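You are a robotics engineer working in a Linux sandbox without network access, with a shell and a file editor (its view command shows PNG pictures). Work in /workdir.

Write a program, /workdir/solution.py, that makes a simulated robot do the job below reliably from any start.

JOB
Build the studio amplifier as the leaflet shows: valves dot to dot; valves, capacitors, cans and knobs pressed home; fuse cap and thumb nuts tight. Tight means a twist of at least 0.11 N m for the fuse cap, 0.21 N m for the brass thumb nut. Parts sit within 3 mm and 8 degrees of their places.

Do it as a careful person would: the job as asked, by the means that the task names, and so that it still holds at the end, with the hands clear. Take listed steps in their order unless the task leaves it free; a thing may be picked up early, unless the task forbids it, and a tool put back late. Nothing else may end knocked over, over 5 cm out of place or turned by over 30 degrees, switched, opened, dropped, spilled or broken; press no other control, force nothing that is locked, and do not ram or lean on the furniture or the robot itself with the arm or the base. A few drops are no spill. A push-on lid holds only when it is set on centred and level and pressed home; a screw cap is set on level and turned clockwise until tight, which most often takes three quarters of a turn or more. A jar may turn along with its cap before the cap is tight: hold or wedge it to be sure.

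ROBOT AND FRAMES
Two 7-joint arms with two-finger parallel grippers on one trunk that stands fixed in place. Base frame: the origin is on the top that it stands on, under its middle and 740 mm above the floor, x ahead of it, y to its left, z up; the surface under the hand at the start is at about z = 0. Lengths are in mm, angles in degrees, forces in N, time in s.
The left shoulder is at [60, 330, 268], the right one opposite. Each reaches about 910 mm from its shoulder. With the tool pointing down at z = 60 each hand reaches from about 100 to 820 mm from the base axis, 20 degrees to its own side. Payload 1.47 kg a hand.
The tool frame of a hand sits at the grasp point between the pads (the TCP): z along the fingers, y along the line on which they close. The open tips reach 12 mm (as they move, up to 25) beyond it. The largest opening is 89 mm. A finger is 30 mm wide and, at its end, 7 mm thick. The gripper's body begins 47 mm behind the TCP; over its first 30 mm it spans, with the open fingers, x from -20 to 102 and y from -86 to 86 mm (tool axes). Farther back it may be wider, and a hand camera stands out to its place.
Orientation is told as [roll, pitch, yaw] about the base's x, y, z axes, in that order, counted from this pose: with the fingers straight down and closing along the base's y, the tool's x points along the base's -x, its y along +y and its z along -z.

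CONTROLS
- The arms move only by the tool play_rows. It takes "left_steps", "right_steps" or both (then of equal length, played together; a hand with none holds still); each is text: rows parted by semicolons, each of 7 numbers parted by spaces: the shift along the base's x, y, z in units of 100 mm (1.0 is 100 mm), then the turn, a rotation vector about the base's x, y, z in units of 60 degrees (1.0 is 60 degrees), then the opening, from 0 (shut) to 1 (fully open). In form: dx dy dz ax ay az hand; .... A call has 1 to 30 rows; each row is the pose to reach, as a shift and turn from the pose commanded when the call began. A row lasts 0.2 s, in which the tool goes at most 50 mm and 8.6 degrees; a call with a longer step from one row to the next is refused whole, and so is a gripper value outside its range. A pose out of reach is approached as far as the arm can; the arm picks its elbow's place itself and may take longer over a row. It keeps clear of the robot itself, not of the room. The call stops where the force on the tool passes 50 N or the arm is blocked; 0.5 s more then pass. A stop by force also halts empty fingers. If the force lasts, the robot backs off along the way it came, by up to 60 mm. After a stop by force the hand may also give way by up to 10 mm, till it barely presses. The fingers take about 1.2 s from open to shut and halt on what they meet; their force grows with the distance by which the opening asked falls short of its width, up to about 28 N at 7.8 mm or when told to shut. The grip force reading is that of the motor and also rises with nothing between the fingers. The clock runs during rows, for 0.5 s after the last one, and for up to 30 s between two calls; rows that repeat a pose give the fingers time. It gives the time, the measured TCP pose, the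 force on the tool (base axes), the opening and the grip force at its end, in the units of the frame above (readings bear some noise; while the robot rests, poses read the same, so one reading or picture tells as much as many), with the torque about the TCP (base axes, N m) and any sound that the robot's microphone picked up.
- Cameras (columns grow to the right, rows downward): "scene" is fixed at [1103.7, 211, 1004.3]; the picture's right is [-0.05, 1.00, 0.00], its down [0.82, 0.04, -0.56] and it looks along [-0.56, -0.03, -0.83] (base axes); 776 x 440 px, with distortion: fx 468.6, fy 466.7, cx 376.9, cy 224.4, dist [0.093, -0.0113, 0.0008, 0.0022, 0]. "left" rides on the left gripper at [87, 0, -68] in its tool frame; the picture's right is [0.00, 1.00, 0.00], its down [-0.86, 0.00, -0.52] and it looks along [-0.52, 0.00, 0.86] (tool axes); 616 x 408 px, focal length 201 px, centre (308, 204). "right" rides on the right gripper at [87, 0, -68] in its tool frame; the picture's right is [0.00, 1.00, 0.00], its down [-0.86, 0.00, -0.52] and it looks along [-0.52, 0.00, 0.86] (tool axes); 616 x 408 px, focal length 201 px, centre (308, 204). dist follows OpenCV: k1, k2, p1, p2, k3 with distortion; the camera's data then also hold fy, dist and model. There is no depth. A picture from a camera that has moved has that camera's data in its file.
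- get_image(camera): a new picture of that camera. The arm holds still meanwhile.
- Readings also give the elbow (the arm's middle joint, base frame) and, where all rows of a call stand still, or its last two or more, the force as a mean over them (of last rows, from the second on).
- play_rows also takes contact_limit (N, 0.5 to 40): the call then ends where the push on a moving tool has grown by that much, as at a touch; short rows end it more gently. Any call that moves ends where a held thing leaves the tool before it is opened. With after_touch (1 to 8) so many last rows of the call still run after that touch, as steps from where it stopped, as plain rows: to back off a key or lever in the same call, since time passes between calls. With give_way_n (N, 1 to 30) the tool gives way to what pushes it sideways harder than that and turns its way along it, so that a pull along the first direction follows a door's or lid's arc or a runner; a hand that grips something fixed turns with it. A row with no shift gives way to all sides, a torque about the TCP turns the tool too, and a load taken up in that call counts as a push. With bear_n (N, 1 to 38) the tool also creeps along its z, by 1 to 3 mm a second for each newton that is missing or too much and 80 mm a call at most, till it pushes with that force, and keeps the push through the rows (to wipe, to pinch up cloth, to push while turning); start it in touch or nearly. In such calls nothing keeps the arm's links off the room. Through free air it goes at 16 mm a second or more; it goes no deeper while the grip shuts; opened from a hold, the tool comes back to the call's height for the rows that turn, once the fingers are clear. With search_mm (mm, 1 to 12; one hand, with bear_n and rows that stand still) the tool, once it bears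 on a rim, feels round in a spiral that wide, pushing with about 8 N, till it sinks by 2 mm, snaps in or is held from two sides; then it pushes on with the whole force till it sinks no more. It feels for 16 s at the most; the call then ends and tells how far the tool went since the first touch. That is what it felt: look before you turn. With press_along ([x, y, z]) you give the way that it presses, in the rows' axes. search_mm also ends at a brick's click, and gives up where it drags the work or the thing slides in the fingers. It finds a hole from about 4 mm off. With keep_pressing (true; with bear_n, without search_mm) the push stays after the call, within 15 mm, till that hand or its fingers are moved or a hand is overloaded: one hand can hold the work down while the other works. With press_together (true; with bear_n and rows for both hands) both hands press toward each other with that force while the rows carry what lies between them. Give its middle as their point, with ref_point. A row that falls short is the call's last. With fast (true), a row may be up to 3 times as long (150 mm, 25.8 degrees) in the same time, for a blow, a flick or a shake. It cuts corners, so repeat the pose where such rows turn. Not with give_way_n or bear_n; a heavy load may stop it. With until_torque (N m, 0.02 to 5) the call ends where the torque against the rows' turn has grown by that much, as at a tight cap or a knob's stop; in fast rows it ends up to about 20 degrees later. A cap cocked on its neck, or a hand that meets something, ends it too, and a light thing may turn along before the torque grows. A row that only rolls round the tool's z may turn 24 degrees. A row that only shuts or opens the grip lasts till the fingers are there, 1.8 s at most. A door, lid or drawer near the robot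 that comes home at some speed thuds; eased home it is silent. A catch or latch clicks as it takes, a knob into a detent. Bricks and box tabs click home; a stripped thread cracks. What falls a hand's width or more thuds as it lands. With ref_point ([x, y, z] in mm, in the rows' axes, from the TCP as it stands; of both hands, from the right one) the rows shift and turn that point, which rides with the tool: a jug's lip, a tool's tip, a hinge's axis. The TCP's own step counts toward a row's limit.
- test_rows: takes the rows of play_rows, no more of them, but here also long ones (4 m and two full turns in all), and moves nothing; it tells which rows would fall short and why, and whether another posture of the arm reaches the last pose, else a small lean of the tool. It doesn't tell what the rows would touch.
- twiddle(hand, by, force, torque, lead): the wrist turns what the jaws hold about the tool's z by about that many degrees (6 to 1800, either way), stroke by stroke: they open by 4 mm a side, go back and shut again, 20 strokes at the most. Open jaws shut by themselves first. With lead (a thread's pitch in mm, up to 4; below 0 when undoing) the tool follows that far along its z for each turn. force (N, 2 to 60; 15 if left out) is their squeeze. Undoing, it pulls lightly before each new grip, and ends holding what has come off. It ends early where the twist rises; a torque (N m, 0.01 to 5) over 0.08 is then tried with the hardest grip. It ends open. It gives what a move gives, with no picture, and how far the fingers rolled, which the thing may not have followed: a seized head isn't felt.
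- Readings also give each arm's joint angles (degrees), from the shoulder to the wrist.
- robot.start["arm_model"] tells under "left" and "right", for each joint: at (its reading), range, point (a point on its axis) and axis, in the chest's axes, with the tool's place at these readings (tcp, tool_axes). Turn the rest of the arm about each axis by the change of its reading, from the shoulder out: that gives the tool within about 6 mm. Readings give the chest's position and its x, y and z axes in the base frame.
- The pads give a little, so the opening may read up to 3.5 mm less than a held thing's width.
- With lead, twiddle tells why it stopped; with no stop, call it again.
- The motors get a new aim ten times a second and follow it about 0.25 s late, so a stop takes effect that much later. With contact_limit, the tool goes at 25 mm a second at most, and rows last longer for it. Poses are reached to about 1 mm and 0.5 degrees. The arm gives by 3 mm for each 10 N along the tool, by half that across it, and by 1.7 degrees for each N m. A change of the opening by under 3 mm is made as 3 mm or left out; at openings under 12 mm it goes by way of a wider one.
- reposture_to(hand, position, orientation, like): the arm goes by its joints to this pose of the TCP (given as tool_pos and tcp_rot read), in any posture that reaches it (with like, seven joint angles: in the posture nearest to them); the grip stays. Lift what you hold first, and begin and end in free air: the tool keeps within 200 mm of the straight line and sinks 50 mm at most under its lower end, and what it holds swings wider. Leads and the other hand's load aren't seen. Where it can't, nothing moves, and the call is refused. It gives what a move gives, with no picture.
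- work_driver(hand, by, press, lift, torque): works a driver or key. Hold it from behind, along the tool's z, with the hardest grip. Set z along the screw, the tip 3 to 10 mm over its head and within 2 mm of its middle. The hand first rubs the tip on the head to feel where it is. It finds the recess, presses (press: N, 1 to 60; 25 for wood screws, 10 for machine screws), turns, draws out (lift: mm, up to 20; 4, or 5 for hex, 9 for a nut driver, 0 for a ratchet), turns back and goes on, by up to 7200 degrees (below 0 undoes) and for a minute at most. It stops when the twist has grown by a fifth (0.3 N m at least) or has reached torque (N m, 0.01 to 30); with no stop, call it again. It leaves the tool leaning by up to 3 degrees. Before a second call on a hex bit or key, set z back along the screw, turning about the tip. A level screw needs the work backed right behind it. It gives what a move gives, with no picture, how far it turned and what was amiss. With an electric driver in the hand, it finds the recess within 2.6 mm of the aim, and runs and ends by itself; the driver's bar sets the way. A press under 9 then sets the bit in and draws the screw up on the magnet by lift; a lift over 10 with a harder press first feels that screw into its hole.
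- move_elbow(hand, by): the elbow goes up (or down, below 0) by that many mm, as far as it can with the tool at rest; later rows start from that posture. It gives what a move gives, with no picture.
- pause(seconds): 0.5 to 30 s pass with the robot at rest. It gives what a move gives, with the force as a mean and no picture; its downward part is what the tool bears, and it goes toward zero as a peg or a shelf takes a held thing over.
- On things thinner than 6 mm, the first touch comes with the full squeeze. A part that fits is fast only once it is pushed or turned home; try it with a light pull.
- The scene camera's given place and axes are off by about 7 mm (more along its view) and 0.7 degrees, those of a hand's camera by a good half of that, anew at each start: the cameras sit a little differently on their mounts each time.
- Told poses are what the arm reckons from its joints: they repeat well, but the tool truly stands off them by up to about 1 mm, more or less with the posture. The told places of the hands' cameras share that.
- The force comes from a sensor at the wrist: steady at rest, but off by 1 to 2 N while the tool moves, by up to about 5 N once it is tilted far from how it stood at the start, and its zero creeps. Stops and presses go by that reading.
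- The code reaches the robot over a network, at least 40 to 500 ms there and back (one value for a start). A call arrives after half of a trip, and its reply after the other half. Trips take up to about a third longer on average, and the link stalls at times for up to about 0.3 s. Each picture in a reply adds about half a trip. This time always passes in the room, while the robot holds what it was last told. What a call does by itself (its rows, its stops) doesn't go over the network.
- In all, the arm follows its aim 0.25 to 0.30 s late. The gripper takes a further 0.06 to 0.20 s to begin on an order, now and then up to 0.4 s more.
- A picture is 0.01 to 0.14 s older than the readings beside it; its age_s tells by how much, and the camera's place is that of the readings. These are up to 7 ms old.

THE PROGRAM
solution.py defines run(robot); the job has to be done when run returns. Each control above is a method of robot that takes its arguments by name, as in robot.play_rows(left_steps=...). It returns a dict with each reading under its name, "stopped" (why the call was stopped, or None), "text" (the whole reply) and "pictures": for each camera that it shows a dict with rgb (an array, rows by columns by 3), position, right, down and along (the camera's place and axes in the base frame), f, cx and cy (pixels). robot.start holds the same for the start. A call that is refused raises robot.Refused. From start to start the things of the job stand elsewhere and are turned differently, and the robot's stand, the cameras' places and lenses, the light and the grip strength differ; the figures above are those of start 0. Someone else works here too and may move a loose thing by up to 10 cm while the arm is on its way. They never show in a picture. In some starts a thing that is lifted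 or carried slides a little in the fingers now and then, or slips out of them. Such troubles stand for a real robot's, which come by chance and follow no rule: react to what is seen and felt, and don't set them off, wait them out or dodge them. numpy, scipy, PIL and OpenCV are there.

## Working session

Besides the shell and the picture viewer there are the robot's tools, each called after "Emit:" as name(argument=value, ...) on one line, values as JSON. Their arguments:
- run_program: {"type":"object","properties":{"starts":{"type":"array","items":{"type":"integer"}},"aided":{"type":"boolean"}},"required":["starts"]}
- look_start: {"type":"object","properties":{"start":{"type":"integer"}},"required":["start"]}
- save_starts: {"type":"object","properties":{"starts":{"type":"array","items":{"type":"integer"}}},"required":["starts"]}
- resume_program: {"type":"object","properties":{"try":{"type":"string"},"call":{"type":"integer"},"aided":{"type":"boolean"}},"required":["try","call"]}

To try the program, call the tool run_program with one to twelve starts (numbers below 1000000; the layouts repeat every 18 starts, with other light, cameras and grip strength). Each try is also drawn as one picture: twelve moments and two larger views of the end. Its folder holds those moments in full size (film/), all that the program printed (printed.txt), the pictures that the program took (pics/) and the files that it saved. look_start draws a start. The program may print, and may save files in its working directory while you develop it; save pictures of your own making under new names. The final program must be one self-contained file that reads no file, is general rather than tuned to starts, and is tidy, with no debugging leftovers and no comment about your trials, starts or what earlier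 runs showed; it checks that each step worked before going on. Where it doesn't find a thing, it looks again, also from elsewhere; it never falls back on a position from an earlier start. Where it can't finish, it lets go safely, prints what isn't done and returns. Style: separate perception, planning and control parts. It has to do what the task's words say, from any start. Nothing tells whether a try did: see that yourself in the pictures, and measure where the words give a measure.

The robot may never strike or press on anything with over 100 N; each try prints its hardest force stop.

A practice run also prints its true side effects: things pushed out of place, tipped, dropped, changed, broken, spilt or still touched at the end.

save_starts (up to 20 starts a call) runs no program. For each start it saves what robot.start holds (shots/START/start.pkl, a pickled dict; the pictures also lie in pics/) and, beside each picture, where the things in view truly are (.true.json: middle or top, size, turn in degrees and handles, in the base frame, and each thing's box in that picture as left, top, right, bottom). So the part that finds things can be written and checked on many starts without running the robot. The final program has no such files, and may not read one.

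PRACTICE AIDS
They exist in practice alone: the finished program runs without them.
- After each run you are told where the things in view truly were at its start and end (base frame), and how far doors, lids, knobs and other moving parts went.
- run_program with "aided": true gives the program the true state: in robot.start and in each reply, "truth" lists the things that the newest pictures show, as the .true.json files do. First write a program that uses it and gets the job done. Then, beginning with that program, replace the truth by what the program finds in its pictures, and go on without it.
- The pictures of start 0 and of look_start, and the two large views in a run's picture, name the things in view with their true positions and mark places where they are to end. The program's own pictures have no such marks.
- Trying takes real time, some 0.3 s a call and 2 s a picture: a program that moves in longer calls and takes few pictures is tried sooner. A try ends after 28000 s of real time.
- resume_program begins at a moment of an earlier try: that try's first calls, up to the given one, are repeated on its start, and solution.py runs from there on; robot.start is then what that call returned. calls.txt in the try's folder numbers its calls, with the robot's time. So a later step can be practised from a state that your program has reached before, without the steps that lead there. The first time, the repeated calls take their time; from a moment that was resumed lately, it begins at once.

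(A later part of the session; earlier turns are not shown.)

```bash
cd /workdir; cat src/80_fitter.py src/90_job.py; cat devhook.py exp.py mk.sh
```

```text
# ======================================================================================================================
# Control: handling the parts
# ======================================================================================================================

PRESSING_FORCES = (8, 13, 18, 23, 28, 33, 37)


class Fitter:
    """Takes parts from where they are and puts them in their sockets."""

    def __init__(self, arms, scout, bench):
        self.arms, self.scout, self.bench = arms, scout, bench
        self.source = None       # the part that was last picked up, as it lay before

    def fit(self, kind, at):
        """Puts a part of this kind in its socket, by way of a tray if it has to be taken anew."""
        socket, handling = socket_for(kind, at, self.bench), HANDLING[kind]
        for _ in range(5):
            hand, spot = self.fetch(kind, socket)
            if spot is socket:
                break
            self.put_down(hand, spot)
        else:
            raise Setback(f"the {kind.name} cannot be taken so that it fits")
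        if kind.marked_on("foot"):
            self.scout.read_pins(hand)
        if handling.snaps:
            self.press_in(hand, socket)
        else:
            self.set_in(hand, socket)
            if handling.torque:
                self.screw_down(hand, socket)
            hand.release()
        self.bench.fitted.append(Part(kind, pose_of((*at, handling.home))))
        with suppress(Setback):
            hand.withdraw()

    def fetch(self, kind, socket):
        """Picks up a part of this kind; returns the hand that has it and the place to which it can take it."""
        for _ in range(6):
            part, grasp = self.choose(kind, socket)
            hand, planned = self.arms.use(grasp.side), part.pose
            try:
                self.arms.go(hand, backed(planned @ grasp.grip, STANDOFF), grasp.opening)
                if not self.scout.confirm(part, hand.view()):
                    if not self.scout.examine(part):
                        self.scout.take_stock([part.middle])
                elif pose_gap(planned @ grasp.grip, part.pose @ grasp.grip) < 6:
                    self.pick(hand, part, grasp)
                    return hand, grasp.place
            except Setback:
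                part.failed += (grasp,)
                raise
        raise Setback(f"the {kind.name} is never where it was seen")

    def choose(self, kind, socket):
        """The part of this kind to take, and the grasp for it: one that is in the way, else one that is easy to take."""
        bench = self.bench
        home = nearest_side(bench.tray_of(kind).pose[:3, 3])
        linkages = {side: self.arms.hands[side].linkage for side in sorted(SHOULDERS, key=lambda side: side != home)}
        parts = [part for part in bench.loose if part.kind is kind]
        for part in sorted(parts, key=lambda part: (bench.ground(part.middle[None])[0] < PLATE, not part.upright)):
            if not part.examined and kind.marked_on("side") and not self.scout.examine(part):
                self.scout.take_stock([part.middle])
                raise Setback(f"the {kind.name} was not where it had been seen")
            grasp = plan_move(part, socket, bench, linkages)
            if grasp:
                return part, grasp
        raise Setback(f"no {kind.name} can be got at")

    def pick(self, hand, part, grasp):
        tool = part.pose @ grasp.grip
        hand.line(backed(tool, STANDOFF - 15))
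        if abs(hand.opening - grasp.opening) > 3:
            hand.grip(grasp.opening)
        if hand.touch(tool, 6, stride=5) and hand.off(tool) > 2:
            part.examined, part.score = False, 0
            raise Setback(f"the hand met something on its way to the {part.kind.name}")
        hand.settle(tool, 0.8)
        if not hand.take(Part(part.kind, inverse(grasp.grip), examined=part.examined and part.upright)):
            hand.grip(grasp.opening)
            part.examined, part.score = False, 0
            raise Setback(f"the fingers missed the {part.kind.name}")
        self.bench.loose.remove(part)
        self.source = part
        hand.line(shifted(hand.pose, STANDOFF * Z), 15)

    def aim(self, hand, spot, height, angle):
        """The tool's pose that has the held part's foot at this height over its place."""
        return spot.pose(height, angle) @ inverse(hand.load.pose)

    def bring(self, hand, spot):
        """Carries the held part high over its place and makes sure of that; returns which way round it goes in."""
        low = spot.seat + STANDOFF
        high = max(low, *(shape.pose[2, 3] + shape.half[2] + 15 for shape in spot.fixture.shapes))
        for _ in range(3):
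            solids = self.arms.obstacles(hand)
            angle = plan_turn(hand.linkage, hand.pose, hand.load, spot, solids)
            if angle is None:
                raise Setback(f"there is no room to put the {hand.load.kind.name} in as it is held")
            tools = [self.aim(hand, spot, height, angle) for height in np.linspace(low, high, 4)]
            self.arms.go(hand, tools[max(np.flatnonzero(hand.linkage.posture_for(tools)[1]), default=0)])
            planned = self.aim(hand, spot, spot.seat, angle)
            if not self.scout.line_up(hand, spot.fixture, 6) and spot.fixture is self.bench.chassis:
                self.scout.locate_chassis(hand, None)
            elif pose_gap(planned, self.aim(hand, spot, spot.seat, angle)) < 7:
                break
        if HANDLING[hand.load.kind].torque and spot.fixture is self.bench.chassis:
            back = turning_room(hand.linkage, hand.joints, planned, spot.pose(0)[:3, 3], 1, hand.opening + 9, solids)
            hand.roll(hand.held.pose[:3, 3], back)
            angle += back
        return angle

    def lower(self, hand, spot, angle):
        """Lines the held part up by sight just over its place, and lowers it till it touches."""
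        if hand.touch(self.aim(hand, spot, spot.clear + 9, angle), 6, stride=5):
            raise Setback(f"something is in the {hand.load.kind.name}'s way")
        self.scout.line_up(hand, spot.fixture, 2)
        hand.settle(self.aim(hand, spot, spot.clear + 6, angle))
        if spot.clear - spot.strands < 30 or not hand.touch(self.aim(hand, spot, spot.strands + 8, angle), 3, stride=5):
            hand.touch(self.aim(hand, spot, spot.seat - 3, angle), 3)

    def raise_off(self, hand, spot):
        hand.line(shifted(hand.pose, (spot.clear + 9 - hand.foot_height) * Z), 10)

    def set_in(self, hand, spot):
        """Sets the held part in a place that takes it without force."""
        angle = self.bring(hand, spot)
        for _ in range(3):
            self.lower(hand, spot, angle)
            if not spot.takes(hand.foot_height) and hand.load.kind is GUARD:
                hand.nestle(6)
            if not spot.takes(hand.foot_height):
                hand.search(8, 3)
            if spot.takes(hand.foot_height):
                return angle
            self.raise_off(hand, spot)
        raise Setback(f"the {hand.load.kind.name} finds no way in")

    def put_down(self, hand, spot):
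        angle = self.set_in(hand, spot)
        self.bench.loose.append(Part(hand.load.kind, spot.pose(spot.seat, angle), examined=hand.load.examined))
        hand.release(12)
        hand.withdraw()

    def press(self, hand, socket, foot, sure=True):
        """Presses harder and harder on a part, whose foot is this far below the hand, till it snaps home.
        Unless it is sure to be in its socket, it is pressed hard only once it has begun to sink."""
        axes = hand.pose[:3, :3]
        for force in PRESSING_FORCES:
            hand.push(force, axes)
            height = hand.pose[2, 3] - foot
            if hand.snapped or height < socket.seat - 4 or force > 15 and not sure and height > socket.strands - 4:
                break
        hand.push(2, axes)

    def press_in(self, hand, socket):
        """Presses the held part home, turned a little either way if its key finds no way in."""
        kind, angle = hand.load.kind, self.bring(hand, socket)
        for extra in (0, 4, -4, 8, -8):
            self.lower(hand, socket, angle + extra)
            foot = hand.pose[2, 3] - hand.foot_height
            if not hand.snapped:
                self.press(hand, socket, foot, sure=False)
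            if not hand.snapped and not socket.takes(hand.foot_height) and hand.search(10, 4) and not hand.snapped:
                self.press(hand, socket, foot)
            if not hand.snapped:
                self.scout.check_load(hand, hand.view())
            if hand.snapped or socket.takes(hand.foot_height):
                break
            self.raise_off(hand, socket)
        else:
            raise Setback(f"the {kind.name} finds no way in")
        standing = Part(kind, socket.pose(max(hand.foot_height, socket.seat), angle), examined=True)
        hand.release()
        if not hand.snapped:
            self.bench.loose.append(standing)
            self.press_on(hand, kind, socket)
            self.bench.loose.remove(standing)
        elif kind is KNOB:
            self.true_up(hand, Part(kind, socket.pose(socket.seat)))

    def press_on(self, hand, kind, socket):
        """Presses with the shut fingers on a part that stands in its socket."""
        def tips_at(height):
            return pose_of(socket.pose(height + kind.height)[:3, 3] - fingertip(0) * hand.pose[:3, 2], hand.pose[:3, :3])

        hand.withdraw(60)
        hand.line(tips_at(socket.strands + 15))
        hand.grip(0)
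        hand.touch(tips_at(socket.seat - 3), 3)
        foot = tips_at(socket.seat)[2, 3] - socket.seat
        self.press(hand, socket, foot)
        if not hand.snapped and abs(hand.pose[2, 3] - foot - socket.seat) > 1.5:
            raise Setback(f"the {kind.name} does not go home")

    def true_up(self, hand, knob):
        """Turns a knob that has been pressed home till its pointer stands right."""
        centre = knob.pose[:3, 3]
        for _ in range(2):
            error = self.scout.read_pointer(hand, knob)
            if abs(error) < 4:
                return
            spin = heading_of(inverse(spun(knob.pose, error)) @ hand.pose)
            hand.roll(centre, 22.5 - spin % 45)
            hand.grip(0)
            hand.roll(centre, -error, 2, until_torque=0.25)
            hand.release()

    def screw_down(self, hand, socket):
        """Turns the held part clockwise, stroke by stroke, till it has been felt to be tight twice running."""
        kind, solids = hand.load.kind, self.arms.obstacles(hand)
        handling, centre = HANDLING[kind], (socket.pose(0)[:3, 3] + hand.held.pose[:3, 3]) / 2 * (1, 1, 0)
        turned = stops = 0
        for _ in range(40):
            room, before = turning_room(hand.linkage, hand.joints, hand.pose, centre, -1, kind.width + 9, solids), hand.pose
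            stopped = hand.roll(centre, -room, 8 if stops else 20, bear_n=4, until_torque=handling.torque)
            turned += (heading_of(before) - heading_of(hand.pose) + 30) % 360 - 30
            cocked = stopped and turned < handling.thread / 2
            if cocked:
                hand.roll(centre, 60)
                turned -= 60
            stops = stops + 1 if stopped and not cocked else 0
            if stops == 2:
                return
            if turned > 1.3 * handling.thread + 400:
                break
            height = np.interp(turned, (0, handling.thread), (handling.seat, handling.home))
            centre = self.shift_grip(hand, centre + height * Z, 60 if stops else 300, solids) * (1, 1, 0)
        if hand.touch(shifted(hand.pose, 12 * Z), 9):
            hand.release()
            raise Impasse(f"the {kind.name} does not come tight")
        self.source.examined = hand.load.examined = False
        raise Setback(f"the {kind.name} does not take the thread")

    def shift_grip(self, hand, foot, most, solids):
        """Lets go of a part that stands on its thread, turns back and takes it again; returns where it was felt."""
        kind = hand.load.kind
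        hand.release()
        tool = pose_of(foot) @ grip_on(kind, heading_of(hand.pose))
        hand.line(shifted(tool, 3 * Z))
        back = min(most, turning_room(hand.linkage, hand.joints, tool, foot, 1, kind.width + 9, solids))
        hand.roll(foot, back, 23)
        hand.settle(swung(tool, turn(Z, back), foot), 0.7)
        before = hand.pose
        if not hand.take(Part(kind, inverse(grip_on(kind, 0)))):
            hand.grip(kind.width + 9)
            raise Setback(f"the {kind.name} is gone from its thread")
        closing = before[:3, 1]
        return foot + closing * (closing @ (hand.pose[:3, 3] - foot)) * 0.7

    def recover(self):
        """After a setback, frees the hands and finds out where things are."""
        for hand in self.arms.hands.values():
            if hand.load and not hand.holds(hand.load.kind):
                lost, hand.load = hand.held.middle, None
                hand.withdraw(max(TRAVEL_HEIGHT - hand.pose[2, 3], 10))
                self.scout.take_stock([lost, self.source.middle])
            elif hand.load:
                self.put_back(hand)
            elif hand.pose[2, 3] < TRAVEL_HEIGHT - 40:
                hand.withdraw()
        self.scout.take_stock()

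    def put_back(self, hand):
        """Stands the held part on its tray, or else lays it where it came from."""
        bench, part = self.bench, self.source
        hand.line(shifted(hand.pose, max(200 - hand.foot_height, 0) * Z), 15)
        self.scout.check_load(hand, hand.view())
        for spot in standing_places(hand.held, bench, SHOULDERS[hand.side]):
            if plan_turn(hand.linkage, hand.pose, hand.load, spot, self.arms.obstacles(hand)) is not None:
                return self.put_down(hand, spot)
        tool = part.pose @ inverse(hand.load.pose)
        self.arms.go(hand, shifted(tool, STANDOFF * Z))
        hand.touch(shifted(tool, -2 * Z), 3, stride=4)
        bench.loose.append(Part(part.kind, hand.held.pose, score=0))
        hand.release(12)
        hand.withdraw()


# ======================================================================================================================
# The job
# ======================================================================================================================

STEPS = [*((KNOB, at) for at in SHAFTS),
         (FUSE, FUSE_HOLDER), (CAP, FUSE_HOLDER),
         *((CAPACITOR, at) for at in CAPACITOR_SOCKETS),
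         *((DRIVER, at) for at in DRIVER_SOCKETS),
         *((CAN, at) for at in DRIVER_SOCKETS),
         (RECTIFIER, RECTIFIER_SOCKET), *((OUTPUT, at) for at in reversed(OUTPUT_SOCKETS)),
         (GUARD, (0, 0)),
         *((NUT, at) for at in POSTS)]
ATTEMPTS = 5


def persist(step, recover):
    """Does a step, recovering from setbacks and trying again; tells whether it was done."""
    for attempt in range(ATTEMPTS):
        try:
            if attempt:
                recover()
            step()
            return True
        except Setback as setback:
            print(f"Setback: {setback}.")
            if isinstance(setback, Impasse):
                break
    return False


def run(robot):
    bench = Bench()
    arms = Arms(robot, bench)
    scout = Scout(arms, bench)
    fitter = Fitter(arms, scout, bench)
    undone = list(STEPS)
    if persist(lambda: scout.survey(robot.start["pictures"]), lambda: None) and persist(scout.take_stock, lambda: None):
        while undone and persist(lambda: fitter.fit(*undone[0]), fitter.recover):
            undone.pop(0)
    for hand in arms.hands.values():
        if hand.load:
            persist(fitter.recover, lambda: None)
        persist(lambda: arms.park(hand), hand.withdraw)
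    print("Not done: " + ", ".join(kind.name for kind, _ in undone) + "." if undone else "The amplifier is built.")


# ---- development only
import pickle, time, builtins, traceback, os, re
np.set_printoptions(precision=1, suppress=True, linewidth=200)
LOG = open("log.txt", "w", buffering=1)
T0 = time.process_time()
START = int(re.findall(r"start(\d+)", os.getcwd())[-1]) if re.findall(r"start(\d+)", os.getcwd()) else -1
def log(*a): builtins.print(*a, file=LOG)
def print(*a): builtins.print(*a); log("!!", *a)
def desc(T): return np.r_[T[:3, 3], bearing(T[:3, 0]), angle_between(T[:3, 2], Z)]
TAG = ["start"]; COUNT = [0]; TRUTH = [None]; CALLS = [0]; LAST = [None]; WORLD = {}
NAMES = {CAPACITOR: "can capacitor", KNOB: "fluted knob", FUSE: "cartridge fuse"}
_call, _view = Hand.call, Hand.view
class TimeUp(Exception): pass
CAP_S = [1700]; BEFORE = [None]
def call(self, control, **kw):
    if self.reading.get("time_s", 0) > CAP_S[0]: raise TimeUp()
    if BEFORE[0]: kw = BEFORE[0](self, control, kw)
    try: rep = _call(self, control, **kw)
    except Setback as e: log("  REFUSED", control, e); raise
    CALLS[0] += 1
    if control == "get_image":
        TRUTH[0] = rep.get("truth"); return rep
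    s = self.side; opts = {k: v for k, v in kw.items() if not k.endswith("_steps") and k not in ("hand", "position", "orientation", "like", "press_along")}
    n = kw.get(s + "_steps", "").count(";") + 1
    P = self.pose
    extra = [x.split("; the commanded")[0].replace("the force on the tool changed by as much as was asked", "CONTACT").replace(" (left hand)", "").replace(" (right hand)", "") for x in rep["text"].split("\n") if not x.startswith(("left_", "right_", "time_s", "chest")) and "joints allow" not in x and "stops so far" not in x]
    o = ",".join(f"{k[:5]}={v}" if v is not True else k for k, v in opts.items())
    log(f"  #{CALLS[0]} t{rep['time_s']:.0f} {s[0]} {control[:4]}{n} {o} p{P[:3,3]} h{heading_of(P):.1f} l{angle_between(P[:3,2],-Z):.1f} F{self.value('contact_force')} T{np.round(self.value('wrist_torque'),2).tolist()} w{self.opening:.1f}" + (f" foot{self.foot_height:.1f}" if self.load else "") + (f" q{self.joints.round().astype(int)}" if kw.get('fast') or control[:4]=='repo' else '') + (f" {extra}" if extra else ""))
    return rep
def view(self, picture=None):
    picture = picture or self.call("get_image", camera=self.side)["pictures"][self.side]
    v = _view(self, picture); COUNT[0] += 1
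    p = dict(picture); p.update(tool=(self.pose[:3, 3], self.pose[:3, :3]), width=self.opening, truth=TRUTH[0], side=self.side, error=self.mount.error.copy(), white=self.mount.white.copy())
    b = WORLD.get("bench"); pack = lambda q: (q.kind.name, q.pose.copy())
    p.update(load=self.load and pack(self.held), loose=[pack(q) for q in b.loose], fitted=[pack(q) for q in b.fitted], fixtures=[(f.top, len(f.holes), f.pose.copy()) for f in b.fixtures], held=[pack(h.held) for h in WORLD["arms"].hands.values() if h.load])
    name = f"p{COUNT[0]:03d}_{self.side[0]}_{TAG[0]}.pkl"; pickle.dump(p, open(name, "wb")); v.name = name; log("  pic", name, f"call{CALLS[0]}")
    return v
Hand.call, Hand.view = call, view
def true_of(part):
    c = [t for t in TRUTH[0] or [] if t["name"] == NAMES.get(part.kind, part.kind.name)]
    return min(c, key=lambda t: norm(np.array(t["centre"]) - part.middle)) if c else None
def err(part):
    t = true_of(part)
    if not t: return f"at{desc(part.pose)}"
    return f"e{part.middle - t['centre']} yaw{wrap(bearing(part.pose[:3, 0]) - t['yaw']):.1f} tilt{angle_between(part.axis, Z):.1f}/{t['tilt']}"
def wrap_method(cls, name, before=None, after=None):
    old = getattr(cls, name)
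    def new(self, *a, **k):
        if before: before(self, *a, **k)
        r = old(self, *a, **k)
        if after: after(self, r, *a, **k)
        return r
    setattr(cls, name, new)
def tag(t): TAG[0] = t.replace(" ", "")
def spy(name):
    old = globals()[name]
    def new(*a, **k):
        r = old(*a, **k); WORLD[name] = r; return r
    globals()[name] = new
for n_ in ("fit_part", "fit_held", "fit_fixture", "read_mark"): spy(n_)
def mk():
    r = WORLD.pop("read_mark", "-"); return f"mark {r if r is None or isinstance(r, str) else round(float(r), 1)}"
def fixerr(f):
    t = [t for t in TRUTH[0] or [] if "chassis" in t["name"]]
    return f"e{f.pose[:2, 3] - t[0]['centre'][:2]} yaw{bearing(f.pose[:3, 0]) - t[0]['yaw']:.2f}" if t and f.top > 30 else f"at{desc(f.pose)}"
wrap_method(Scout, "__init__", after=lambda s, r, arms, bench: WORLD.update(bench=bench, arms=arms))
wrap_method(Scout, "survey", lambda s, *a: tag("survey"), lambda s, r, *a: [log("FOUND", q.kind.name, f"{q.score:.2f}", q.middle, q.axis if not q.upright else "") for q in s.bench.loose] + [log("FIXTURES", [desc(f.pose) for f in s.bench.fixtures], "missing", [k.name for k in s.bench.missing])])
wrap_method(Scout, "locate_chassis", after=lambda s, r, h, *a, **k: log("CHASSIS", h.side, len(r), f"{WORLD['fit_fixture'].support:.2f}", fixerr(s.bench.chassis), h.mount.error[:3, 3], rotation_vector(h.mount.error[:3, :3])))
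wrap_method(Scout, "take_stock", lambda s, *a: (tag("stock"), log("STOCK", a, [k.name for k in s.bench.missing])))
wrap_method(Scout, "examine", lambda s, q: tag("examine" + q.kind.name), lambda s, r, q: log("EXAMINE", q.kind.name, r, f"{WORLD['fit_part'].score:.2f}", err(q), mk()))
wrap_method(Scout, "confirm", after=lambda s, r, q, v: log("CONFIRM", q.kind.name, r, f"{WORLD['fit_part'].score:.2f}", err(q), mk()))
wrap_method(Scout, "check_load", after=lambda s, r, h, v: log("LOAD", h.load.kind.name, r, f"{WORLD['fit_held'][0].score:.2f} slid{int(WORLD['fit_held'][1])}", err(h.held), mk(), "in tool", h.load.pose[:3, 3], h.load.axis * 57))
wrap_method(Scout, "line_up", lambda s, h, f, d: tag(("high" if d > 3 else "hover") + h.load.kind.name), lambda s, r, h, f, d: log("LINEUP", r, f"{WORLD['fit_fixture'].support:.2f} n{WORLD['fit_fixture'].count}", fixerr(f)))
wrap_method(Scout, "read_pins", lambda s, h: tag("pins"), lambda s, r, h: log("PINS", mk(), err(h.held)))
wrap_method(Scout, "read_pointer", lambda s, h, k: tag("pointer"), lambda s, r, h, k: log("POINTER", f"{r:.1f}", err(k)))
wrap_method(Fitter, "fit", lambda s, k, at: log(f"STEP {k.name} {at} cpu{time.process_time() - T0:.0f}"))
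wrap_method(Fitter, "choose", after=lambda s, r, k, so: (tag("over" + k.name), log("GRASP", k.name, r[1].side, f"spin{heading_of(r[1].grip):.0f} pitch{angle_between(r[1].grip[:3, 2], -Z):.0f} cost{r[1].cost:.1f} open{r[1].opening:.0f}", "socket" if r[1].place is so else r[1].place.at)))
wrap_method(Fitter, "recover", lambda s: log("RECOVER"))
_run = run
def run(robot):
    pickle.dump(robot.start, open("start.pkl", "wb"))
    if "SUBSETS" in globals(): STEPS[:] = [STEPS[i] for i in SUBSETS(START)]
    try: (globals().get("EXPERIMENTS", {}).get(START) or _run)(robot)
    except TimeUp: print("time cap")
    except Exception: log(traceback.format_exc()); raise


def drops(order):
    def go(robot):
        rng = np.random.default_rng(START); pending = [False]
        def before(hand, control, kw):
            key = hand.side + "_steps"
            if pending[0] and hand.load and kw.get("fast"):
                rows = [r.split() for r in kw[key].split(";")]
                far = [i for i, r in enumerate(rows) if np.hypot(float(r[0]), float(r[1])) > 0.3]
                if len(far) > 3:
                    k = far[int(rng.uniform(0, 0.55) * len(far))]
                    rows = rows[:k + 3]
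                    for r in rows[k:]: r[6] = f"{min(1, (hand.opening + 14) / FULL_OPENING):.3f}"
                    rows += [rows[-1]] * 2
                    pending[0] = False; log("DROP", hand.load.kind.name)
                    return {**kw, key: ";".join(" ".join(r) for r in rows)}
            return kw
        BEFORE[0] = before
        bench = Bench(); arms = Arms(robot, bench); scout = Scout(arms, bench); fitter = Fitter(arms, scout, bench)
        Fitter.screw_down = lambda *a: None
        scout.survey(robot.start["pictures"]); scout.take_stock()
        _stock = Scout.take_stock
        def stock(self, near=()):
            if len(near) < 2: return _stock(self, near)
            centre = near[0] * (1, 1, 0)
            log("STOCK", near, [k.name for k in bench.missing]); tag("lost")
            views = self.look_round(arms.use(nearest_side(centre)), centre + TRAY_TOP * Z, 300)
            for t in TRUTH[0] or []:
                if t["name"] in [NAMES.get(k, k.name) for k in bench.missing]: log("TRUE", t["name"], t["centre"], t["tilt"], t["yaw"])
            for part in find_parts(3 * bench.missing, views, bench.solids(), centre, 220, bench.ground) if views else []:
                log("CAND", part.kind.name, f"{part.score:.2f}", part.middle, part.axis)
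                if part.kind in bench.missing:
                    bench.add(part); self.examine(part)
        Scout.take_stock = stock
        for kind, at in order:
            if kind in bench.missing and not any(p.kind is kind for p in bench.loose): continue
            pending[0] = True
            try: fitter.fit(kind, at)
            except Setback as e:
                print(f"Setback: {e}.")
                try:
                    fitter.recover()
                    hand, spot = fitter.fetch(kind, socket_for(kind, at, bench)) if sum(p.kind is kind for p in bench.loose) else (None, None)
                    if hand:
                        log("REFETCHED", kind.name, "socket" if spot.fixture is bench.chassis else "stage")
                        fitter.put_back(hand) if spot.fixture is bench.chassis else fitter.put_down(hand, spot)
                except Setback as e:
                    print(f"Again: {e}.")
                    with suppress(Setback): fitter.recover()
        for hand in arms.hands.values(): arms.park(hand)
    return go
S_ = STEPS
EXPERIMENTS = {63: drops([S_[0], S_[15], S_[4], S_[9], S_[3], S_[1], S_[16], S_[14], S_[10], S_[2]]),
               64: drops([S_[15], S_[0], S_[7], S_[4], S_[5], S_[12], S_[9], S_[11], S_[16], S_[1]]),
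               65: drops([S_[14], S_[3], S_[8], S_[0], S_[15], S_[4], S_[6], S_[10], S_[13], S_[1]])}
#!/bin/bash
cat /workdir/src/[0-9]*.py > /workdir/amp.py
```

```bash
cd /workdir; for s in 63 64 65; do echo "== $s"; grep -E "^(DROP|TRUE|CAND|REFETCHED|EXAMINE|!!|GRASP|STEP|RECOVER)" runs/010_start$s/log.txt | cut -c1-150; done; cat lg.sh; cat dv.py; cat mock.py
```

```text
== 63
EXAMINE capacitor True 0.55 e[-0.2  0.3  1. ] yaw89.2 tilt91.2/90 mark -
STEP knob (-8, -68) cpu27
GRASP knob left spin68 pitch0 cost0.0 open40 socket
DROP knob
!! Setback: the knob slipped out of the fingers.
RECOVER
TRUE fluted knob [701.0, 212.0, 29.0] 0 44.0
TRUE fluted knob [518.0, 84.0, 9.0] 0 91.0
TRUE fluted knob [788.0, 295.0, 29.0] 0 44.0
CAND knob 0.14 [517.   84.1   9. ] [0. 0. 1.]
EXAMINE knob True 0.70 e[-0.9  0.1 -0. ] yaw1.6 tilt0.0/0 mark 49.1
GRASP knob left spin68 pitch0 cost0.0 open40 socket
REFETCHED knob socket
STEP thumb nut (100, 0) cpu31
GRASP thumb nut left spin60 pitch0 cost0.0 open43 socket
DROP thumb nut
!! Setback: the thumb nut slipped out of the fingers.
RECOVER
CAND thumb nut 0.51 [525.2 222.9  58. ] [0. 0. 1.]
EXAMINE thumb nut True 0.41 at[525.  222.9  50.   43.6   0. ] mark -
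CAND thumb nut 0.14 [375.4 214.5  58. ] [0. 0. 1.]
CAND thumb nut 0.11 [338.8 179.7  58. ] [0. 0. 1.]
GRASP thumb nut left spin-80 pitch10 cost3.3 open43 socket
REFETCHED thumb nut socket
STEP fuse cap (140, -68) cpu34
GRASP fuse cap left spin-180 pitch20 cost6.8 open39 socket
DROP fuse cap
!! Setback: the fuse cap slipped out of the fingers.
RECOVER
TRUE fuse cap [938.0, 555.0, -728.0] 89 -170.0
STEP shield can (-135, -68) cpu50
GRASP shield can left spin60 pitch0 cost0.0 open58 socket
!! Setback: the shield can slipped out of the fingers.
RECOVER
TRUE shield can [621.0, 338.0, 57.0] 0 50.0
TRUE shield can [695.0, 407.0, 57.0] 0 44.0
TRUE fuse cap [938.0, 555.0, -728.0] 89 -170.0
CAND shield can 0.55 [620.  337.3  57. ] [0. 0. 1.]
EXAMINE shield can True 0.61 e[-0.9 -0.5 -0. ] yaw-6.5 tilt0.0/0 mark -
CAND shield can 0.14 [410.1 426.4  37. ] [0. 0. 1.]
CAND shield can 0.12 [487.  570.6  21.7] [ 0.1 -1.  -0. ]
GRASP shield can left spin60 pitch0 cost0.0 open58 socket
EXAMINE shield can False 0.07 e[15.9 59.1 -0. ] yaw-1.4 tilt0.0/0 mark -
EXAMINE shield can True 0.54 e[-0.7  0.2 -0. ] yaw-1.5 tilt0.0/0 mark -
EXAMINE fuse cap False 0.08 e[-566.3 -472.5  791. ] yaw-146.5 tilt0.0/89 mark -
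GRASP shield can left spin-240 pitch0 cost0.0 open58 socket
REFETCHED shield can socket
STEP fuse (140, -68) cpu86
GRASP fuse left spin90 pitch10 cost3.3 open24 socket
DROP fuse
!! Setback: the fuse slipped out of the fingers.
RECOVER
TRUE cartridge fuse [677.0, 281.0, 54.0] 0 43.0
TRUE fuse cap [938.0, 555.0, -728.0] 89 -170.0
CAND fuse 0.30 [574.6 172.6  54.4] [-0.7 -0.7 -0. ]
EXAMINE fuse True 0.29 e[-102.2 -108.8   -0.3] yaw0.9 tilt90.1/0 mark -
CAND fuse 0.26 [537.2 135.4  54.5] [0.7 0.7 0. ]
CAND fuse 0.23 [455.8 177.9  54.2] [ 0.4 -0.9 -0. ]
EXAMINE fuse cap False 0.08 e[-566.5 -472.3  791. ] yaw-146.9 tilt0.0/89 mark -
GRASP fuse left spin-190 pitch70 cost16.0 open24 (-36, -72)
!! Again: the fingers missed the fuse.
RECOVER
EXAMINE fuse True 0.31 e[-102.  -108.9   -0.5] yaw-177.0 tilt89.7/0 mark -
EXAMINE fuse cap False 0.08 e[-566.7 -472.3  791. ] yaw-146.9 tilt0.0/89 mark -
STEP knob (40, -68) cpu126
GRASP knob left spin-248 pitch10 cost3.3 open40 socket
DROP knob
!! Setback: the knob slipped out of the fingers.
RECOVER
TRUE fluted knob [698.0, 224.0, 29.0] 0 70.0
TRUE fluted knob [518.0, 84.0, 9.0] 0 91.0
TRUE fluted knob [767.0, 228.0, 29.0] 180 57.0
TRUE fuse cap [938.0, 555.0, -728.0] 89 -170.0
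EXAMINE knob False 0.27 e[-0.7 -1.9 -0. ] yaw-13.9 tilt0.0/180 mark -
EXAMINE knob False 0.10 e[-73.9  97.9  54.7] yaw-22.8 tilt91.0/0 mark -
EXAMINE knob False 0.17 e[-179.4   94.5   50. ] yaw-47.9 tilt0.0/0 mark -
EXAMINE fuse cap False 0.08 e[-566.7 -472.2  791. ] yaw-146.9 tilt0.0/89 mark -
GRASP knob left spin68 pitch0 cost0.0 open40 socket
!! time cap
== 64
EXAMINE capacitor True 0.59 e[ 0.6 -0.4 -0.2] yaw114.6 tilt34.6/34 mark -
STEP thumb nut (100, 0) cpu28
GRASP thumb nut left spin-110 pitch0 cost0.0 open43 socket
DROP thumb nut
!! Setback: the thumb nut slipped out of the fingers.
RECOVER
CAND thumb nut 0.43 [490.1 215.4  58. ] [0. 0. 1.]
EXAMINE thumb nut True 0.46 at[ 490.   214.9   50.  -147.6    0. ] mark -
GRASP thumb nut left spin-30 pitch30 cost10.8 open43 (72, 36)
REFETCHED thumb nut stage
STEP knob (-8, -68) cpu32
GRASP knob left spin22 pitch0 cost1.4 open40 socket
GRASP knob left spin-202 pitch0 cost0.1 open40 socket
DROP knob
!! Setback: the knob slipped out of the fingers.
RECOVER
TRUE fluted knob [645.0, 216.0, 29.0] 0 33.0
TRUE fluted knob [616.0, -49.0, -731.0] 180 1.0
TRUE fluted knob [747.0, 280.0, 29.0] 0 33.0
EXAMINE knob False 0.19 e[-288.9 -132.2   30. ] yaw179.3 tilt0.0/0 mark -
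GRASP knob left spin22 pitch0 cost1.4 open40 socket
GRASP knob left spin-202 pitch0 cost0.1 open40 socket
REFETCHED knob socket
STEP driver valve (-135, -68) cpu55
EXAMINE driver valve True 0.60 e[ 0.6 -0.2 -0. ] yaw1.7 tilt0.0/0 mark 4.1
GRASP driver valve right spin40 pitch0 cost2.2 open43 socket
DROP driver valve
!! Setback: the driver valve slipped out of the fingers.
RECOVER
TRUE driver valve [303.0, -284.0, 15.0] 92 145.0
TRUE driver valve [350.0, -219.0, 15.0] 92 -96.0
TRUE fluted knob [645.0, 216.0, 29.0] 0 33.0
TRUE fluted knob [616.0, -49.0, -731.0] 180 1.0
TRUE fluted knob [720.0, 265.0, 29.0] 0 36.0
CAND driver valve 0.34 [ 302.9 -284.6   15. ] [-0.6 -0.8 -0. ]
EXAMINE driver valve True 0.47 e[-0.1 -0.3 -0.3] yaw-89.9 tilt92.5/92 mark -
CAND driver valve 0.17 [ 361.8 -214.8   25. ] [-0.2  0.4  0.9]
EXAMINE driver valve False 0.12 e[-20.2 -11.8  25. ] yaw142.6 tilt0.0/92 mark -
EXAMINE driver valve True 0.41 e[-0.5  0.7 -0.1] yaw81.6 tilt90.2/92 mark -
EXAMINE knob False 0.17 e[-284.9 -134.4   33.2] yaw-117.0 tilt91.5/0 mark -
EXAMINE knob False 0.07 e[-661.6 -532.6  -16.5] yaw-147.8 tilt89.7/0 mark -
EXAMINE knob False 0.15 e[-318.6 -360.1    3.9] yaw37.2 tilt89.7/0 mark -
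!! Again: the driver valve was not where it had been seen.
RECOVER
STEP fuse cap (140, -68) cpu133
GRASP fuse cap left spin-80 pitch10 cost3.4 open39 socket
DROP fuse cap
!! Setback: the fuse cap slipped out of the fingers.
RECOVER
TRUE fluted knob [645.0, 216.0, 29.0] 0 33.0
TRUE fluted knob [616.0, -49.0, -731.0] 180 1.0
TRUE fluted knob [722.0, 266.0, 29.0] 0 37.0
TRUE fuse cap [593.0, 212.0, 13.0] 180 -107.0
CAND fuse cap 0.57 [592.8 212.6  13. ] [0. 0. 1.]
EXAMINE fuse cap True 0.69 e[-0.   0.5 -0. ] yaw-40.6 tilt0.0/180 mark -
!! time cap
== 65
STEP valve guard (0, 0) cpu25
GRASP valve guard left spin-180 pitch10 cost8.5 open70 socket
DROP valve guard
!! Setback: the valve guard slipped out of the fingers.
RECOVER
TRUE valve guard [530.0, 404.0, 46.0] 172 38.0
CAND valve guard 0.20 [514.4 406.4  30.5] [0. 0. 1.]
EXAMINE valve guard False 0.25 e[-15.6   2.4 -15.5] yaw-6.3 tilt0.0/172 mark -
EXAMINE valve guard False 0.24 e[-12.    6.  -15.5] yaw-6.3 tilt0.0/172 mark -
EXAMINE valve guard False 0.18 e[-50.8   6.6 -35.5] yaw-7.5 tilt0.0/172 mark -
EXAMINE valve guard False 0.31 e[  6.1  -3.6 -15.5] yaw3.7 tilt0.0/172 mark -
EXAMINE valve guard False 0.26 e[-11.9 -13.8 -15.5] yaw-3.1 tilt0.0/172 mark -
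EXAMINE valve guard False 0.14 e[-86.6 -55.3 -35.5] yaw93.9 tilt0.0/172 mark -
EXAMINE valve guard False 0.25 e[ -6.5  -7.2 -15.5] yaw-0.1 tilt0.0/172 mark -
EXAMINE valve guard False 0.43 e[-233.4 -421.   -35.5] yaw97.1 tilt0.0/172 mark -
STEP fuse (140, -68) cpu49
GRASP fuse left spin-20 pitch0 cost0.0 open24 socket
DROP fuse
!! Setback: the fuse slipped out of the fingers.
RECOVER
TRUE cartridge fuse [649.0, 265.0, 39.0] 0 49.0
TRUE valve guard [530.0, 404.0, 46.0] 172 38.0
CAND fuse 0.48 [649.6 264.2  39. ] [0. 0. 1.]
EXAMINE fuse True 0.57 e[ 0.4 -0.4  0. ] yaw-8.0 tilt0.0/0 mark -
CAND fuse 0.30 [575.7 173.1  54.8] [-0.7 -0.7  0. ]
CAND fuse 0.29 [529.6 127.3  54.6] [-0.7 -0.7 -0. ]
CAND valve guard 0.26 [507.8 410.8  30.5] [0. 0. 1.]
EXAMINE valve guard False 0.17 e[-22.2   6.8 -15.5] yaw-9.4 tilt0.0/172 mark -
CAND valve guard 0.12 [484.5 433.3  10.5] [0. 0. 1.]
EXAMINE valve guard False 0.12 e[-45.5  29.3 -35.5] yaw31.5 tilt0.0/172 mark -
EXAMINE valve guard False 0.24 e[-12.6   6.5 -15.5] yaw-7.0 tilt0.0/172 mark -
EXAMINE valve guard False 0.19 e[-52.5   5.  -35.5] yaw-7.2 tilt0.0/172 mark -
EXAMINE valve guard False 0.31 e[  3.   -7.4 -15.5] yaw4.3 tilt0.0/172 mark -
EXAMINE valve guard False 0.25 e[-54.  -42.9 -15.5] yaw-3.1 tilt0.0/172 mark -
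EXAMINE valve guard False 0.14 e[-75.2 -65.2 -35.5] yaw92.5 tilt0.0/172 mark -
EXAMINE valve guard False 0.29 e[-13.  -12.5 -15.5] yaw-0.1 tilt0.0/172 mark -
EXAMINE valve guard False 0.31 e[-464.  -427.   -35.5] yaw7.0 tilt0.0/172 mark -
EXAMINE valve guard False 0.40 e[-235.6 -418.8  -35.5] yaw97.1 tilt0.0/172 mark -
GRASP fuse left spin10 pitch0 cost0.0 open24 socket
REFETCHED fuse socket
!! Again: something is in the fuse's way.
RECOVER
STEP driver valve (-70, -68) cpu82
DROP fuse
!! Setback: the fuse slipped out of the fingers.
RECOVER
TRUE cartridge fuse [494.0, 351.0, 25.0] 90 -171.0
TRUE valve guard [530.0, 404.0, 46.0] 172 38.0
CAND fuse 0.30 [466.6  63.9  54.4] [0.7 0.7 0. ]
EXAMINE fuse True 0.30 e[ -27.6 -286.5   28.8] yaw34.3 tilt90.2/90 mark -
CAND fuse 0.28 [496.4  93.4  54.3] [-0.7 -0.7 -0. ]
CAND fuse 0.27 [536.4 133.   54.6] [0.7 0.7 0. ]
EXAMINE valve guard False 0.24 e[-12.4   6.3 -15.5] yaw-6.9 tilt0.0/172 mark -
EXAMINE valve guard False 0.20 e[-18.7  24.7 -35.5] yaw-6.4 tilt0.0/172 mark -
EXAMINE valve guard False 0.25 e[ -0.2  -2.4 -15.5] yaw0.6 tilt0.0/172 mark -
EXAMINE valve guard False 0.26 e[-52.5 -41.9 -15.5] yaw-3.1 tilt0.0/172 mark -
EXAMINE valve guard False 0.09 e[  -0.2 -146.7  -35.5] yaw77.4 tilt0.0/172 mark -
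EXAMINE valve guard False 0.21 e[-59.6 -84.5 -35.5] yaw93.2 tilt0.0/172 mark -
EXAMINE valve guard False 0.28 e[-12.9 -12.4 -15.5] yaw-0.2 tilt0.0/172 mark -
EXAMINE valve guard False 0.30 e[-468.3 -431.3  -35.5] yaw7.0 tilt0.0/172 mark -
EXAMINE valve guard False 0.36 e[-233.2 -421.3  -35.5] yaw97.1 tilt0.0/172 mark -
EXAMINE driver valve True 0.63 e[ 1.3 -1.3  0. ] yaw0.4 tilt0.0/0 mark 0.2
GRASP driver valve left spin70 pitch0 cost8.0 open43 socket
REFETCHED driver valve socket
STEP knob (-8, -68) cpu116
GRASP knob left spin-112 pitch0 cost0.1 open40 socket
DROP knob
!! Setback: the knob slipped out of the fingers.
RECOVER
TRUE valve guard [530.0, 404.0, 46.0] 172 38.0
TRUE fluted knob [659.0, 190.0, 29.0] 0 41.0
TRUE fluted knob [837.0, -94.0, -731.0] 0 -166.0
TRUE fluted knob [750.0, 269.0, 29.0] 0 41.0
EXAMINE valve guard False 0.23 e[-12.1   6.7 -15.5] yaw-7.2 tilt0.0/172 mark -
EXAMINE valve guard False 0.19 e[-18.8  24.8 -35.5] yaw-6.3 tilt0.0/172 mark -
EXAMINE valve guard False 0.32 e[  6.   -3.9 -15.5] yaw3.7 tilt0.0/172 mark -
EXAMINE valve guard False 0.24 e[-55.8 -44.4 -15.5] yaw-2.9 tilt0.0/172 mark -
EXAMINE valve guard False 0.13 e[-78.3 -62.1 -35.5] yaw92.7 tilt0.0/172 mark -
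EXAMINE valve guard False 0.28 e[-12.8 -11.9 -15.5] yaw-0.3 tilt0.0/172 mark -
EXAMINE knob False 0.17 e[-279.9   28.2   30. ] yaw0.1 tilt0.0/0 mark -
EXAMINE valve guard False 0.28 e[-467.7 -430.5  -35.5] yaw6.9 tilt0.0/172 mark -
EXAMINE valve guard False 0.42 e[-228.6 -425.7  -35.5] yaw97.1 tilt0.0/172 mark -
GRASP knob left spin-112 pitch0 cost0.1 open40 socket
!! time cap
#!/bin/bash
# lg.sh RUN FROMPATTERN NLINES : log without travel and pictures
grep -v ' fast p\|^  pic' runs/$1/log.txt | grep -A${3:-40} -m${4:-1} -- "$2" | sed -e 's/  */ /g; s/\[ /[/g; s/ \]/]/g; s/\. / /g; s/\.\]/]/g; s/, /,/g; s/-0\.0\([],]\)/0\1/g; s/0\.0\([],]\)/0\1/g; s/stopped in row/row/; s/the [a-z]* tool went since the first touch/went/; s/it sank and bears again,or is held from two sides/SANK/; s/the torque grew by the amount asked/TORQUE/' | cut -c1-${5:-190}
from amp import *
STAND=MAST+COLUMNS
import pickle,glob,time,json,sys
from cam import hcat,vcat,save,grid
np.set_printoptions(precision=2,suppress=True,linewidth=170)
def oldview(f,mount):
    p=pickle.load(open(f,'rb'));T=pose_of(*p['tool'])
    v=View(p,mount,[s.placed(T) for s in finger_solids(p['width'])+HAND_SOLIDS[:2]]);v.p=p;return v
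def desc(T): return np.r_[T[:3,3],bearing(T[:3,0]),angle_between(T[:3,2],Z)]
def load(d,pat='*'):
    "all views of a run folder, with the last calibration of each camera"
    M={'left':Mount(),'right':Mount()};V=[]
    for f in sorted(glob.glob(f'{d}/p[0-9]*_{pat}.pkl')):
        p=pickle.load(open(f,'rb'));m=M[p['side']];m.error=p['error'];m.white=p['white']/((1.05,1,.9) if '/008_' in '/'+d else 1)
        T=pose_of(*p['tool']);v=View(p,m,[s.placed(T) for s in finger_solids(p['width'])+HAND_SOLIDS[:2]]);v.p=p;v.name=f.split('/')[-1][:-4];v.tool=T;v.side=p['side'];V.append(v)
    return V
def truth_of(v): return v.p['truth'] or []
def crop(v,P,half_mm,size=220):
    c=v.project(np.array(P,float));d=unplace(v.pose,P)[2];h=half_mm*v.focal/d;s=size/(2*h)
    M=np.array([[s,0,size/2-s*c[0]],[0,s,size/2-s*c[1]]])
    return cv2.warpAffine(v.rgb,M,(size,size),flags=cv2.INTER_CUBIC),M
def dots(im,M,px,col=(0,255,0)):
    for p in px@M[:,:2].T+M[:,2]:
        x,y=int(round(p[0])),int(round(p[1]))
        if 0<=x<im.shape[1]-1 and 0<=y<im.shape[0]-1: im[y:y+2,x:x+2]=col
    return im
def target_of(v):
    "truth thing that a close-up was aimed at"
    tag=v.name.split('_')[2];c=[t for t in truth_of(v) if t['name'].replace(' ','')==tag]
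    if not c: return None
    return min(c,key=lambda t:min(angle_between(np.array(t['centre'])-v.eye,v.pose[:3,2])*2,norm((np.array(t['centre'])-v.tool[:3,3])[:2])))
RUNS=sorted(glob.glob('/workdir/runs/008_*'))
KINDS={'can capacitor':CAPACITOR,'driver valve':DRIVER,'rectifier valve':RECTIFIER,'output valve':OUTPUT,'fluted knob':KNOB,'fuse cap':CAP,'shield can':CAN,'cartridge fuse':FUSE,'valve guard':GUARD,'nut':NUT}
def upright_pose(t): return pose_of((*t['centre'][:2],t['foot_top_z'][0]),turn(Z,t['yaw']))
def overlay(v,K,P,half=None,size=260,col=(0,255,0)):
    im,M=crop(v,place(P,(0,0,K.height/2)),half or max(K.height*.55,K.solids[0].half[0]*1.1)+10,size)
    return dots(im,M,v.project(place(P,K.outline(unplace(P,v.eye)).points)),col)
def with_nuts(tr):
    t=[t for t in tr if t['name']=='fuse cap'][0];T=pose_of(t['centre'],turn(Z,t['yaw']))
    return tr+[dict(name='nut',centre=place(T,q),yaw=t['yaw'],tilt=0,foot_top_z=[20,36],size=[28,28,16]) for q in((-160,70,-5),(-80,70,-5))]
"kinematic stand-in for the robot: checks row limits, reach and the program's logic"
from lay import *
import amp
class Fake:
    class Refused(Exception): pass
    def __init__(s,st,L):
        s.start=st;s.L=L;s.t=0;s.n=0;s.pics=0;s.repo=0;s.short=0
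        s.q={k:np.array(st[k+'_joint angles']) for k in L};s.T={k:L[k].forward(s.q[k][None])[0][0] for k in L};s.w={k:88.8 for k in L};s.width=0
        s.start={**st,**s.rep()}
    def rep(s,stop=None):
        r=dict(stopped=stop,text='',time_s=s.t)
        for k in s.L:
            r[k+'_tool_pos']=s.T[k][:3,3];r[k+'_tcp_rot']=Rotation.from_matrix(s.T[k][:3,:3]@FINGERS_DOWN).as_euler('xyz',degrees=True);r[k+'_joint angles']=s.q[k];r[k+'_width']=s.w[k]
            r[k+'_contact_force']=r[k+'_wrist_torque']=[0,0,0]
        return r
    def play_rows(s,left_steps=None,right_steps=None,fast=False,**kw):
        k='left' if left_steps else 'right';rows=np.array([r.split() for r in (left_steps or right_steps).split(';')],float);T0=s.T[k];prev=T0;s.n+=1;s.t+=.8
        assert len(rows)<=30
        for r in rows:
            T=pose_of(T0[:3,3]+100*r[:3],Rotation.from_rotvec(60*r[3:6],degrees=True).as_matrix()@T0[:3,:3]);rv=rotation_vector(T[:3,:3]@prev[:3,:3].T);d=norm(T[:3,3]-prev[:3,3])
            lim=25.8 if fast else 24 if norm(np.cross(rv,T[:3,2]))<1 else 8.6
            assert d<=(150 if fast else 50) and norm(rv)<=lim,(d,rv,fast)
            q,miss=s.L[k].solve(s.q[k][None],T[None],12);s.q[k]=q[0];prev=T;s.t+=.2
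            s.T[k]=T if miss[0]<3 else s.L[k].forward(q)[0][0]
        s.short+=miss[0]>=3;s.w[k]=rows[-1,6]*88.8 or s.width
        return s.rep()
    def reposture_to(s,hand,position,orientation,like):
        s.repo+=1;s.t+=3;s.q[hand]=np.array(like);s.T[hand]=pose_of(position,Rotation.from_euler('xyz',orientation,degrees=True).as_matrix()@FINGERS_DOWN);return s.rep()
ROLL=Hand.roll
def test(s):
    b,L,st=layout(s);R=Fake(st,L);arms=Arms(R,b);sc=Scout(arms,b);F=Fitter(arms,sc,b);out=[]
    for K in b.missing: b.loose.append(Part(K,b.tray_of(K).pose@pose_of((-60,100,6))))
    def view(h,p=None): R.pics+=1;R.t+=.4;return 1
    Hand.view=view;amp.fit_part=lambda p,*a:replace(p,score=1);amp.read_mark=lambda *a:0
    sc.confirm=lambda *a:True;sc.check_load=lambda *a:True;sc.line_up=lambda h,*a:h.view() is not None
    pick=F.pick
    def mypick(h,p,g): R.width=p.kind.width;pick(h,p,g)
    F.pick=mypick
    def touch(h,goal,f,stride=3): h.line(goal,stride);return bool(h.load) and f==3 and stride==3
    Hand.touch=touch
    def push(h,*a): h.snapped=True
    Hand.push=push;turned=[];sc.read_pointer=lambda *a:0
    def myroll(h,c,a,*x,**k):
        ROLL(h,c,a,*x,**k)
        if 'bear_n' in k:
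            turned.append(-a)
            if sum(turned)>HANDLING[h.load.kind].thread: return True
    Hand.roll=myroll
    for side in('right','left'):
        h=arms.use(side);n=[len(sc.look_round(h,place(b.chassis.pose,PLATE*Z),300,50*b.chassis.pose[:3,0]))]
        n+=[len(sc.look_round(h,place(t.pose,TRAY_TOP*Z),330)) for t in b.trays.values() if nearest_side(t.pose[:3,3])==side];out.append(str(n))
    sc.take_stock()
    for K,at in STEPS:
        turned.clear();r0=R.repo
        try: F.fit(K,at)
        except Setback as e:
            out.append(f'{K.name}: {e}');break
        if turned: out.append(str(turned[:2]))
        if R.repo>r0: out.append(f'{K.name[:3]}R{R.repo-r0}')
    print(s,f't{R.t:.0f} calls{R.n} pics{R.pics} short{R.short}',*out,flush=True)
for s in map(int,sys.argv[1:]): test(s)
```

```bash
cd /workdir; cat st4.py; export OMP_NUM_THREADS=1; python3 st4.py 010_start56 "capacitor" | cut -c1-260 | head -40; python3 st4.py 010_start54 "valve|capac|can|knob" | cut -c1-260 | head -40
```

```text
import re,sys,glob
def nums(s): return [float(x) for x in re.findall(r'-?\d+\.?\d*',s)]
run=sys.argv[1];want=sys.argv[2]
for d in sorted(glob.glob(f'runs/{run}_start*')):
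    step=None;cur=None;last={}
    for l in open(d+'/log.txt'):
        if l.startswith('STEP'): step=l[5:].split('(')[0].strip()
        if l.startswith('LOAD'): m=re.search(r'e\[(.*?)\] yaw(\S+) tilt(\S+)',l);last['L']=(nums(m[1]),float(m[2]),m[3]) if m else None
        if l.startswith('LINEUP'): m=re.search(r'e\[(.*?)\] yaw(\S+)',l);last['C']=nums(m[1]) if m else None
        if step and re.search(want,step) and l.startswith('  #'):
            if 'conta=3' in l and 'foot' in l and last.get('L') and last.get('C'):
                if cur: print(cur)
                e=last['L'][0];c=last['C'];cur=f"{d[-2:]} {step[:4]} off({c[0]-e[0]:.1f},{c[1]-e[1]:.1f}) yaw{(last['L'][1]+90)%180-90:.1f} t{last['L'][2]} :{nums(l.split('foot')[1])[0]:.1f}"
            elif cur and 'bear_' in l and 'bear_=2 ' not in l and 'foot' in l:
                T=nums(re.search(r'T\[(.*?)\]',l)[1]);f=re.search(r'bear_=(\d+)',l)[1]
                cur+=f" {'S' if 'searc' in l else ''}{f}:{nums(l.split('foot')[1])[0]:.1f}"+(f"[{T[2]:+.2f}]" if abs(T[2])>.045 else '')+('*' if 'snap' in l else '')
    if cur: print(cur)
```

```bash
cd /workdir; cat st5.py; python3 st5.py 009_start* 010_start5* 010_start6[012] 2>&1 | cut -c1-200 | head -50; ls runs
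```

```text
import re,sys,glob,numpy as np
def nums(s): return np.array([float(x) for x in re.findall(r'-?\d+\.?\d*',s)])
for d in sorted(sum((glob.glob(f'runs/{r}_start*') for r in sys.argv[1:]),[])):
    out=[];n=0;first=None;prev=None;touched=False
    for l in open(d+'/log.txt'):
        if l.startswith('GRASP'): prev=None;touched=False;n+=1
        if 'bear_' in l or 'conta=3' in l: touched=True
        if l.startswith('LOAD') and not touched:
            m=re.search(r'LOAD (.*?) (True|False) (\S+) (?:slid(\d) )?e\[(.*?)\] yaw(\S+) tilt(\S+)/(\S+)',l)
            if m and (m[4]=='1' or float(m[8])>=3 or np.abs(nums(m[5])).max()>2.5): out.append(f"{m[1][:5]}:s{m[4]} e{np.abs(nums(m[5])).max():.1f} t{m[7]}/{m[8]} {nums(l.split('in tool')[1])[:3].round().astype(int)}")
        if 'slipped' in l or 'left the tool' in l: out.append('OUT')
    print(d[5:],n,*out,sep=' | ')
002_start16
003_start0
004_start0
004_start11
004_start2
005_start0
006_start0
006_start2
006_start4
007_start0
007_start11
007_start2
008_start19
008_start21
008_start22
008_start23
008_start25
008_start28
008_start29
008_start30
008_start31
008_start33
008_start34
008_start35
009_start36
009_start37
009_start38
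009_start39
009_start40
009_start45
009_start46
009_start47
009_start48
009_start49
009_start50
009_start52
010_start54
010_start55
010_start56
010_start57
010_start58
010_start59
010_start60
010_start61
010_start62
010_start63
010_start64
010_start65
```

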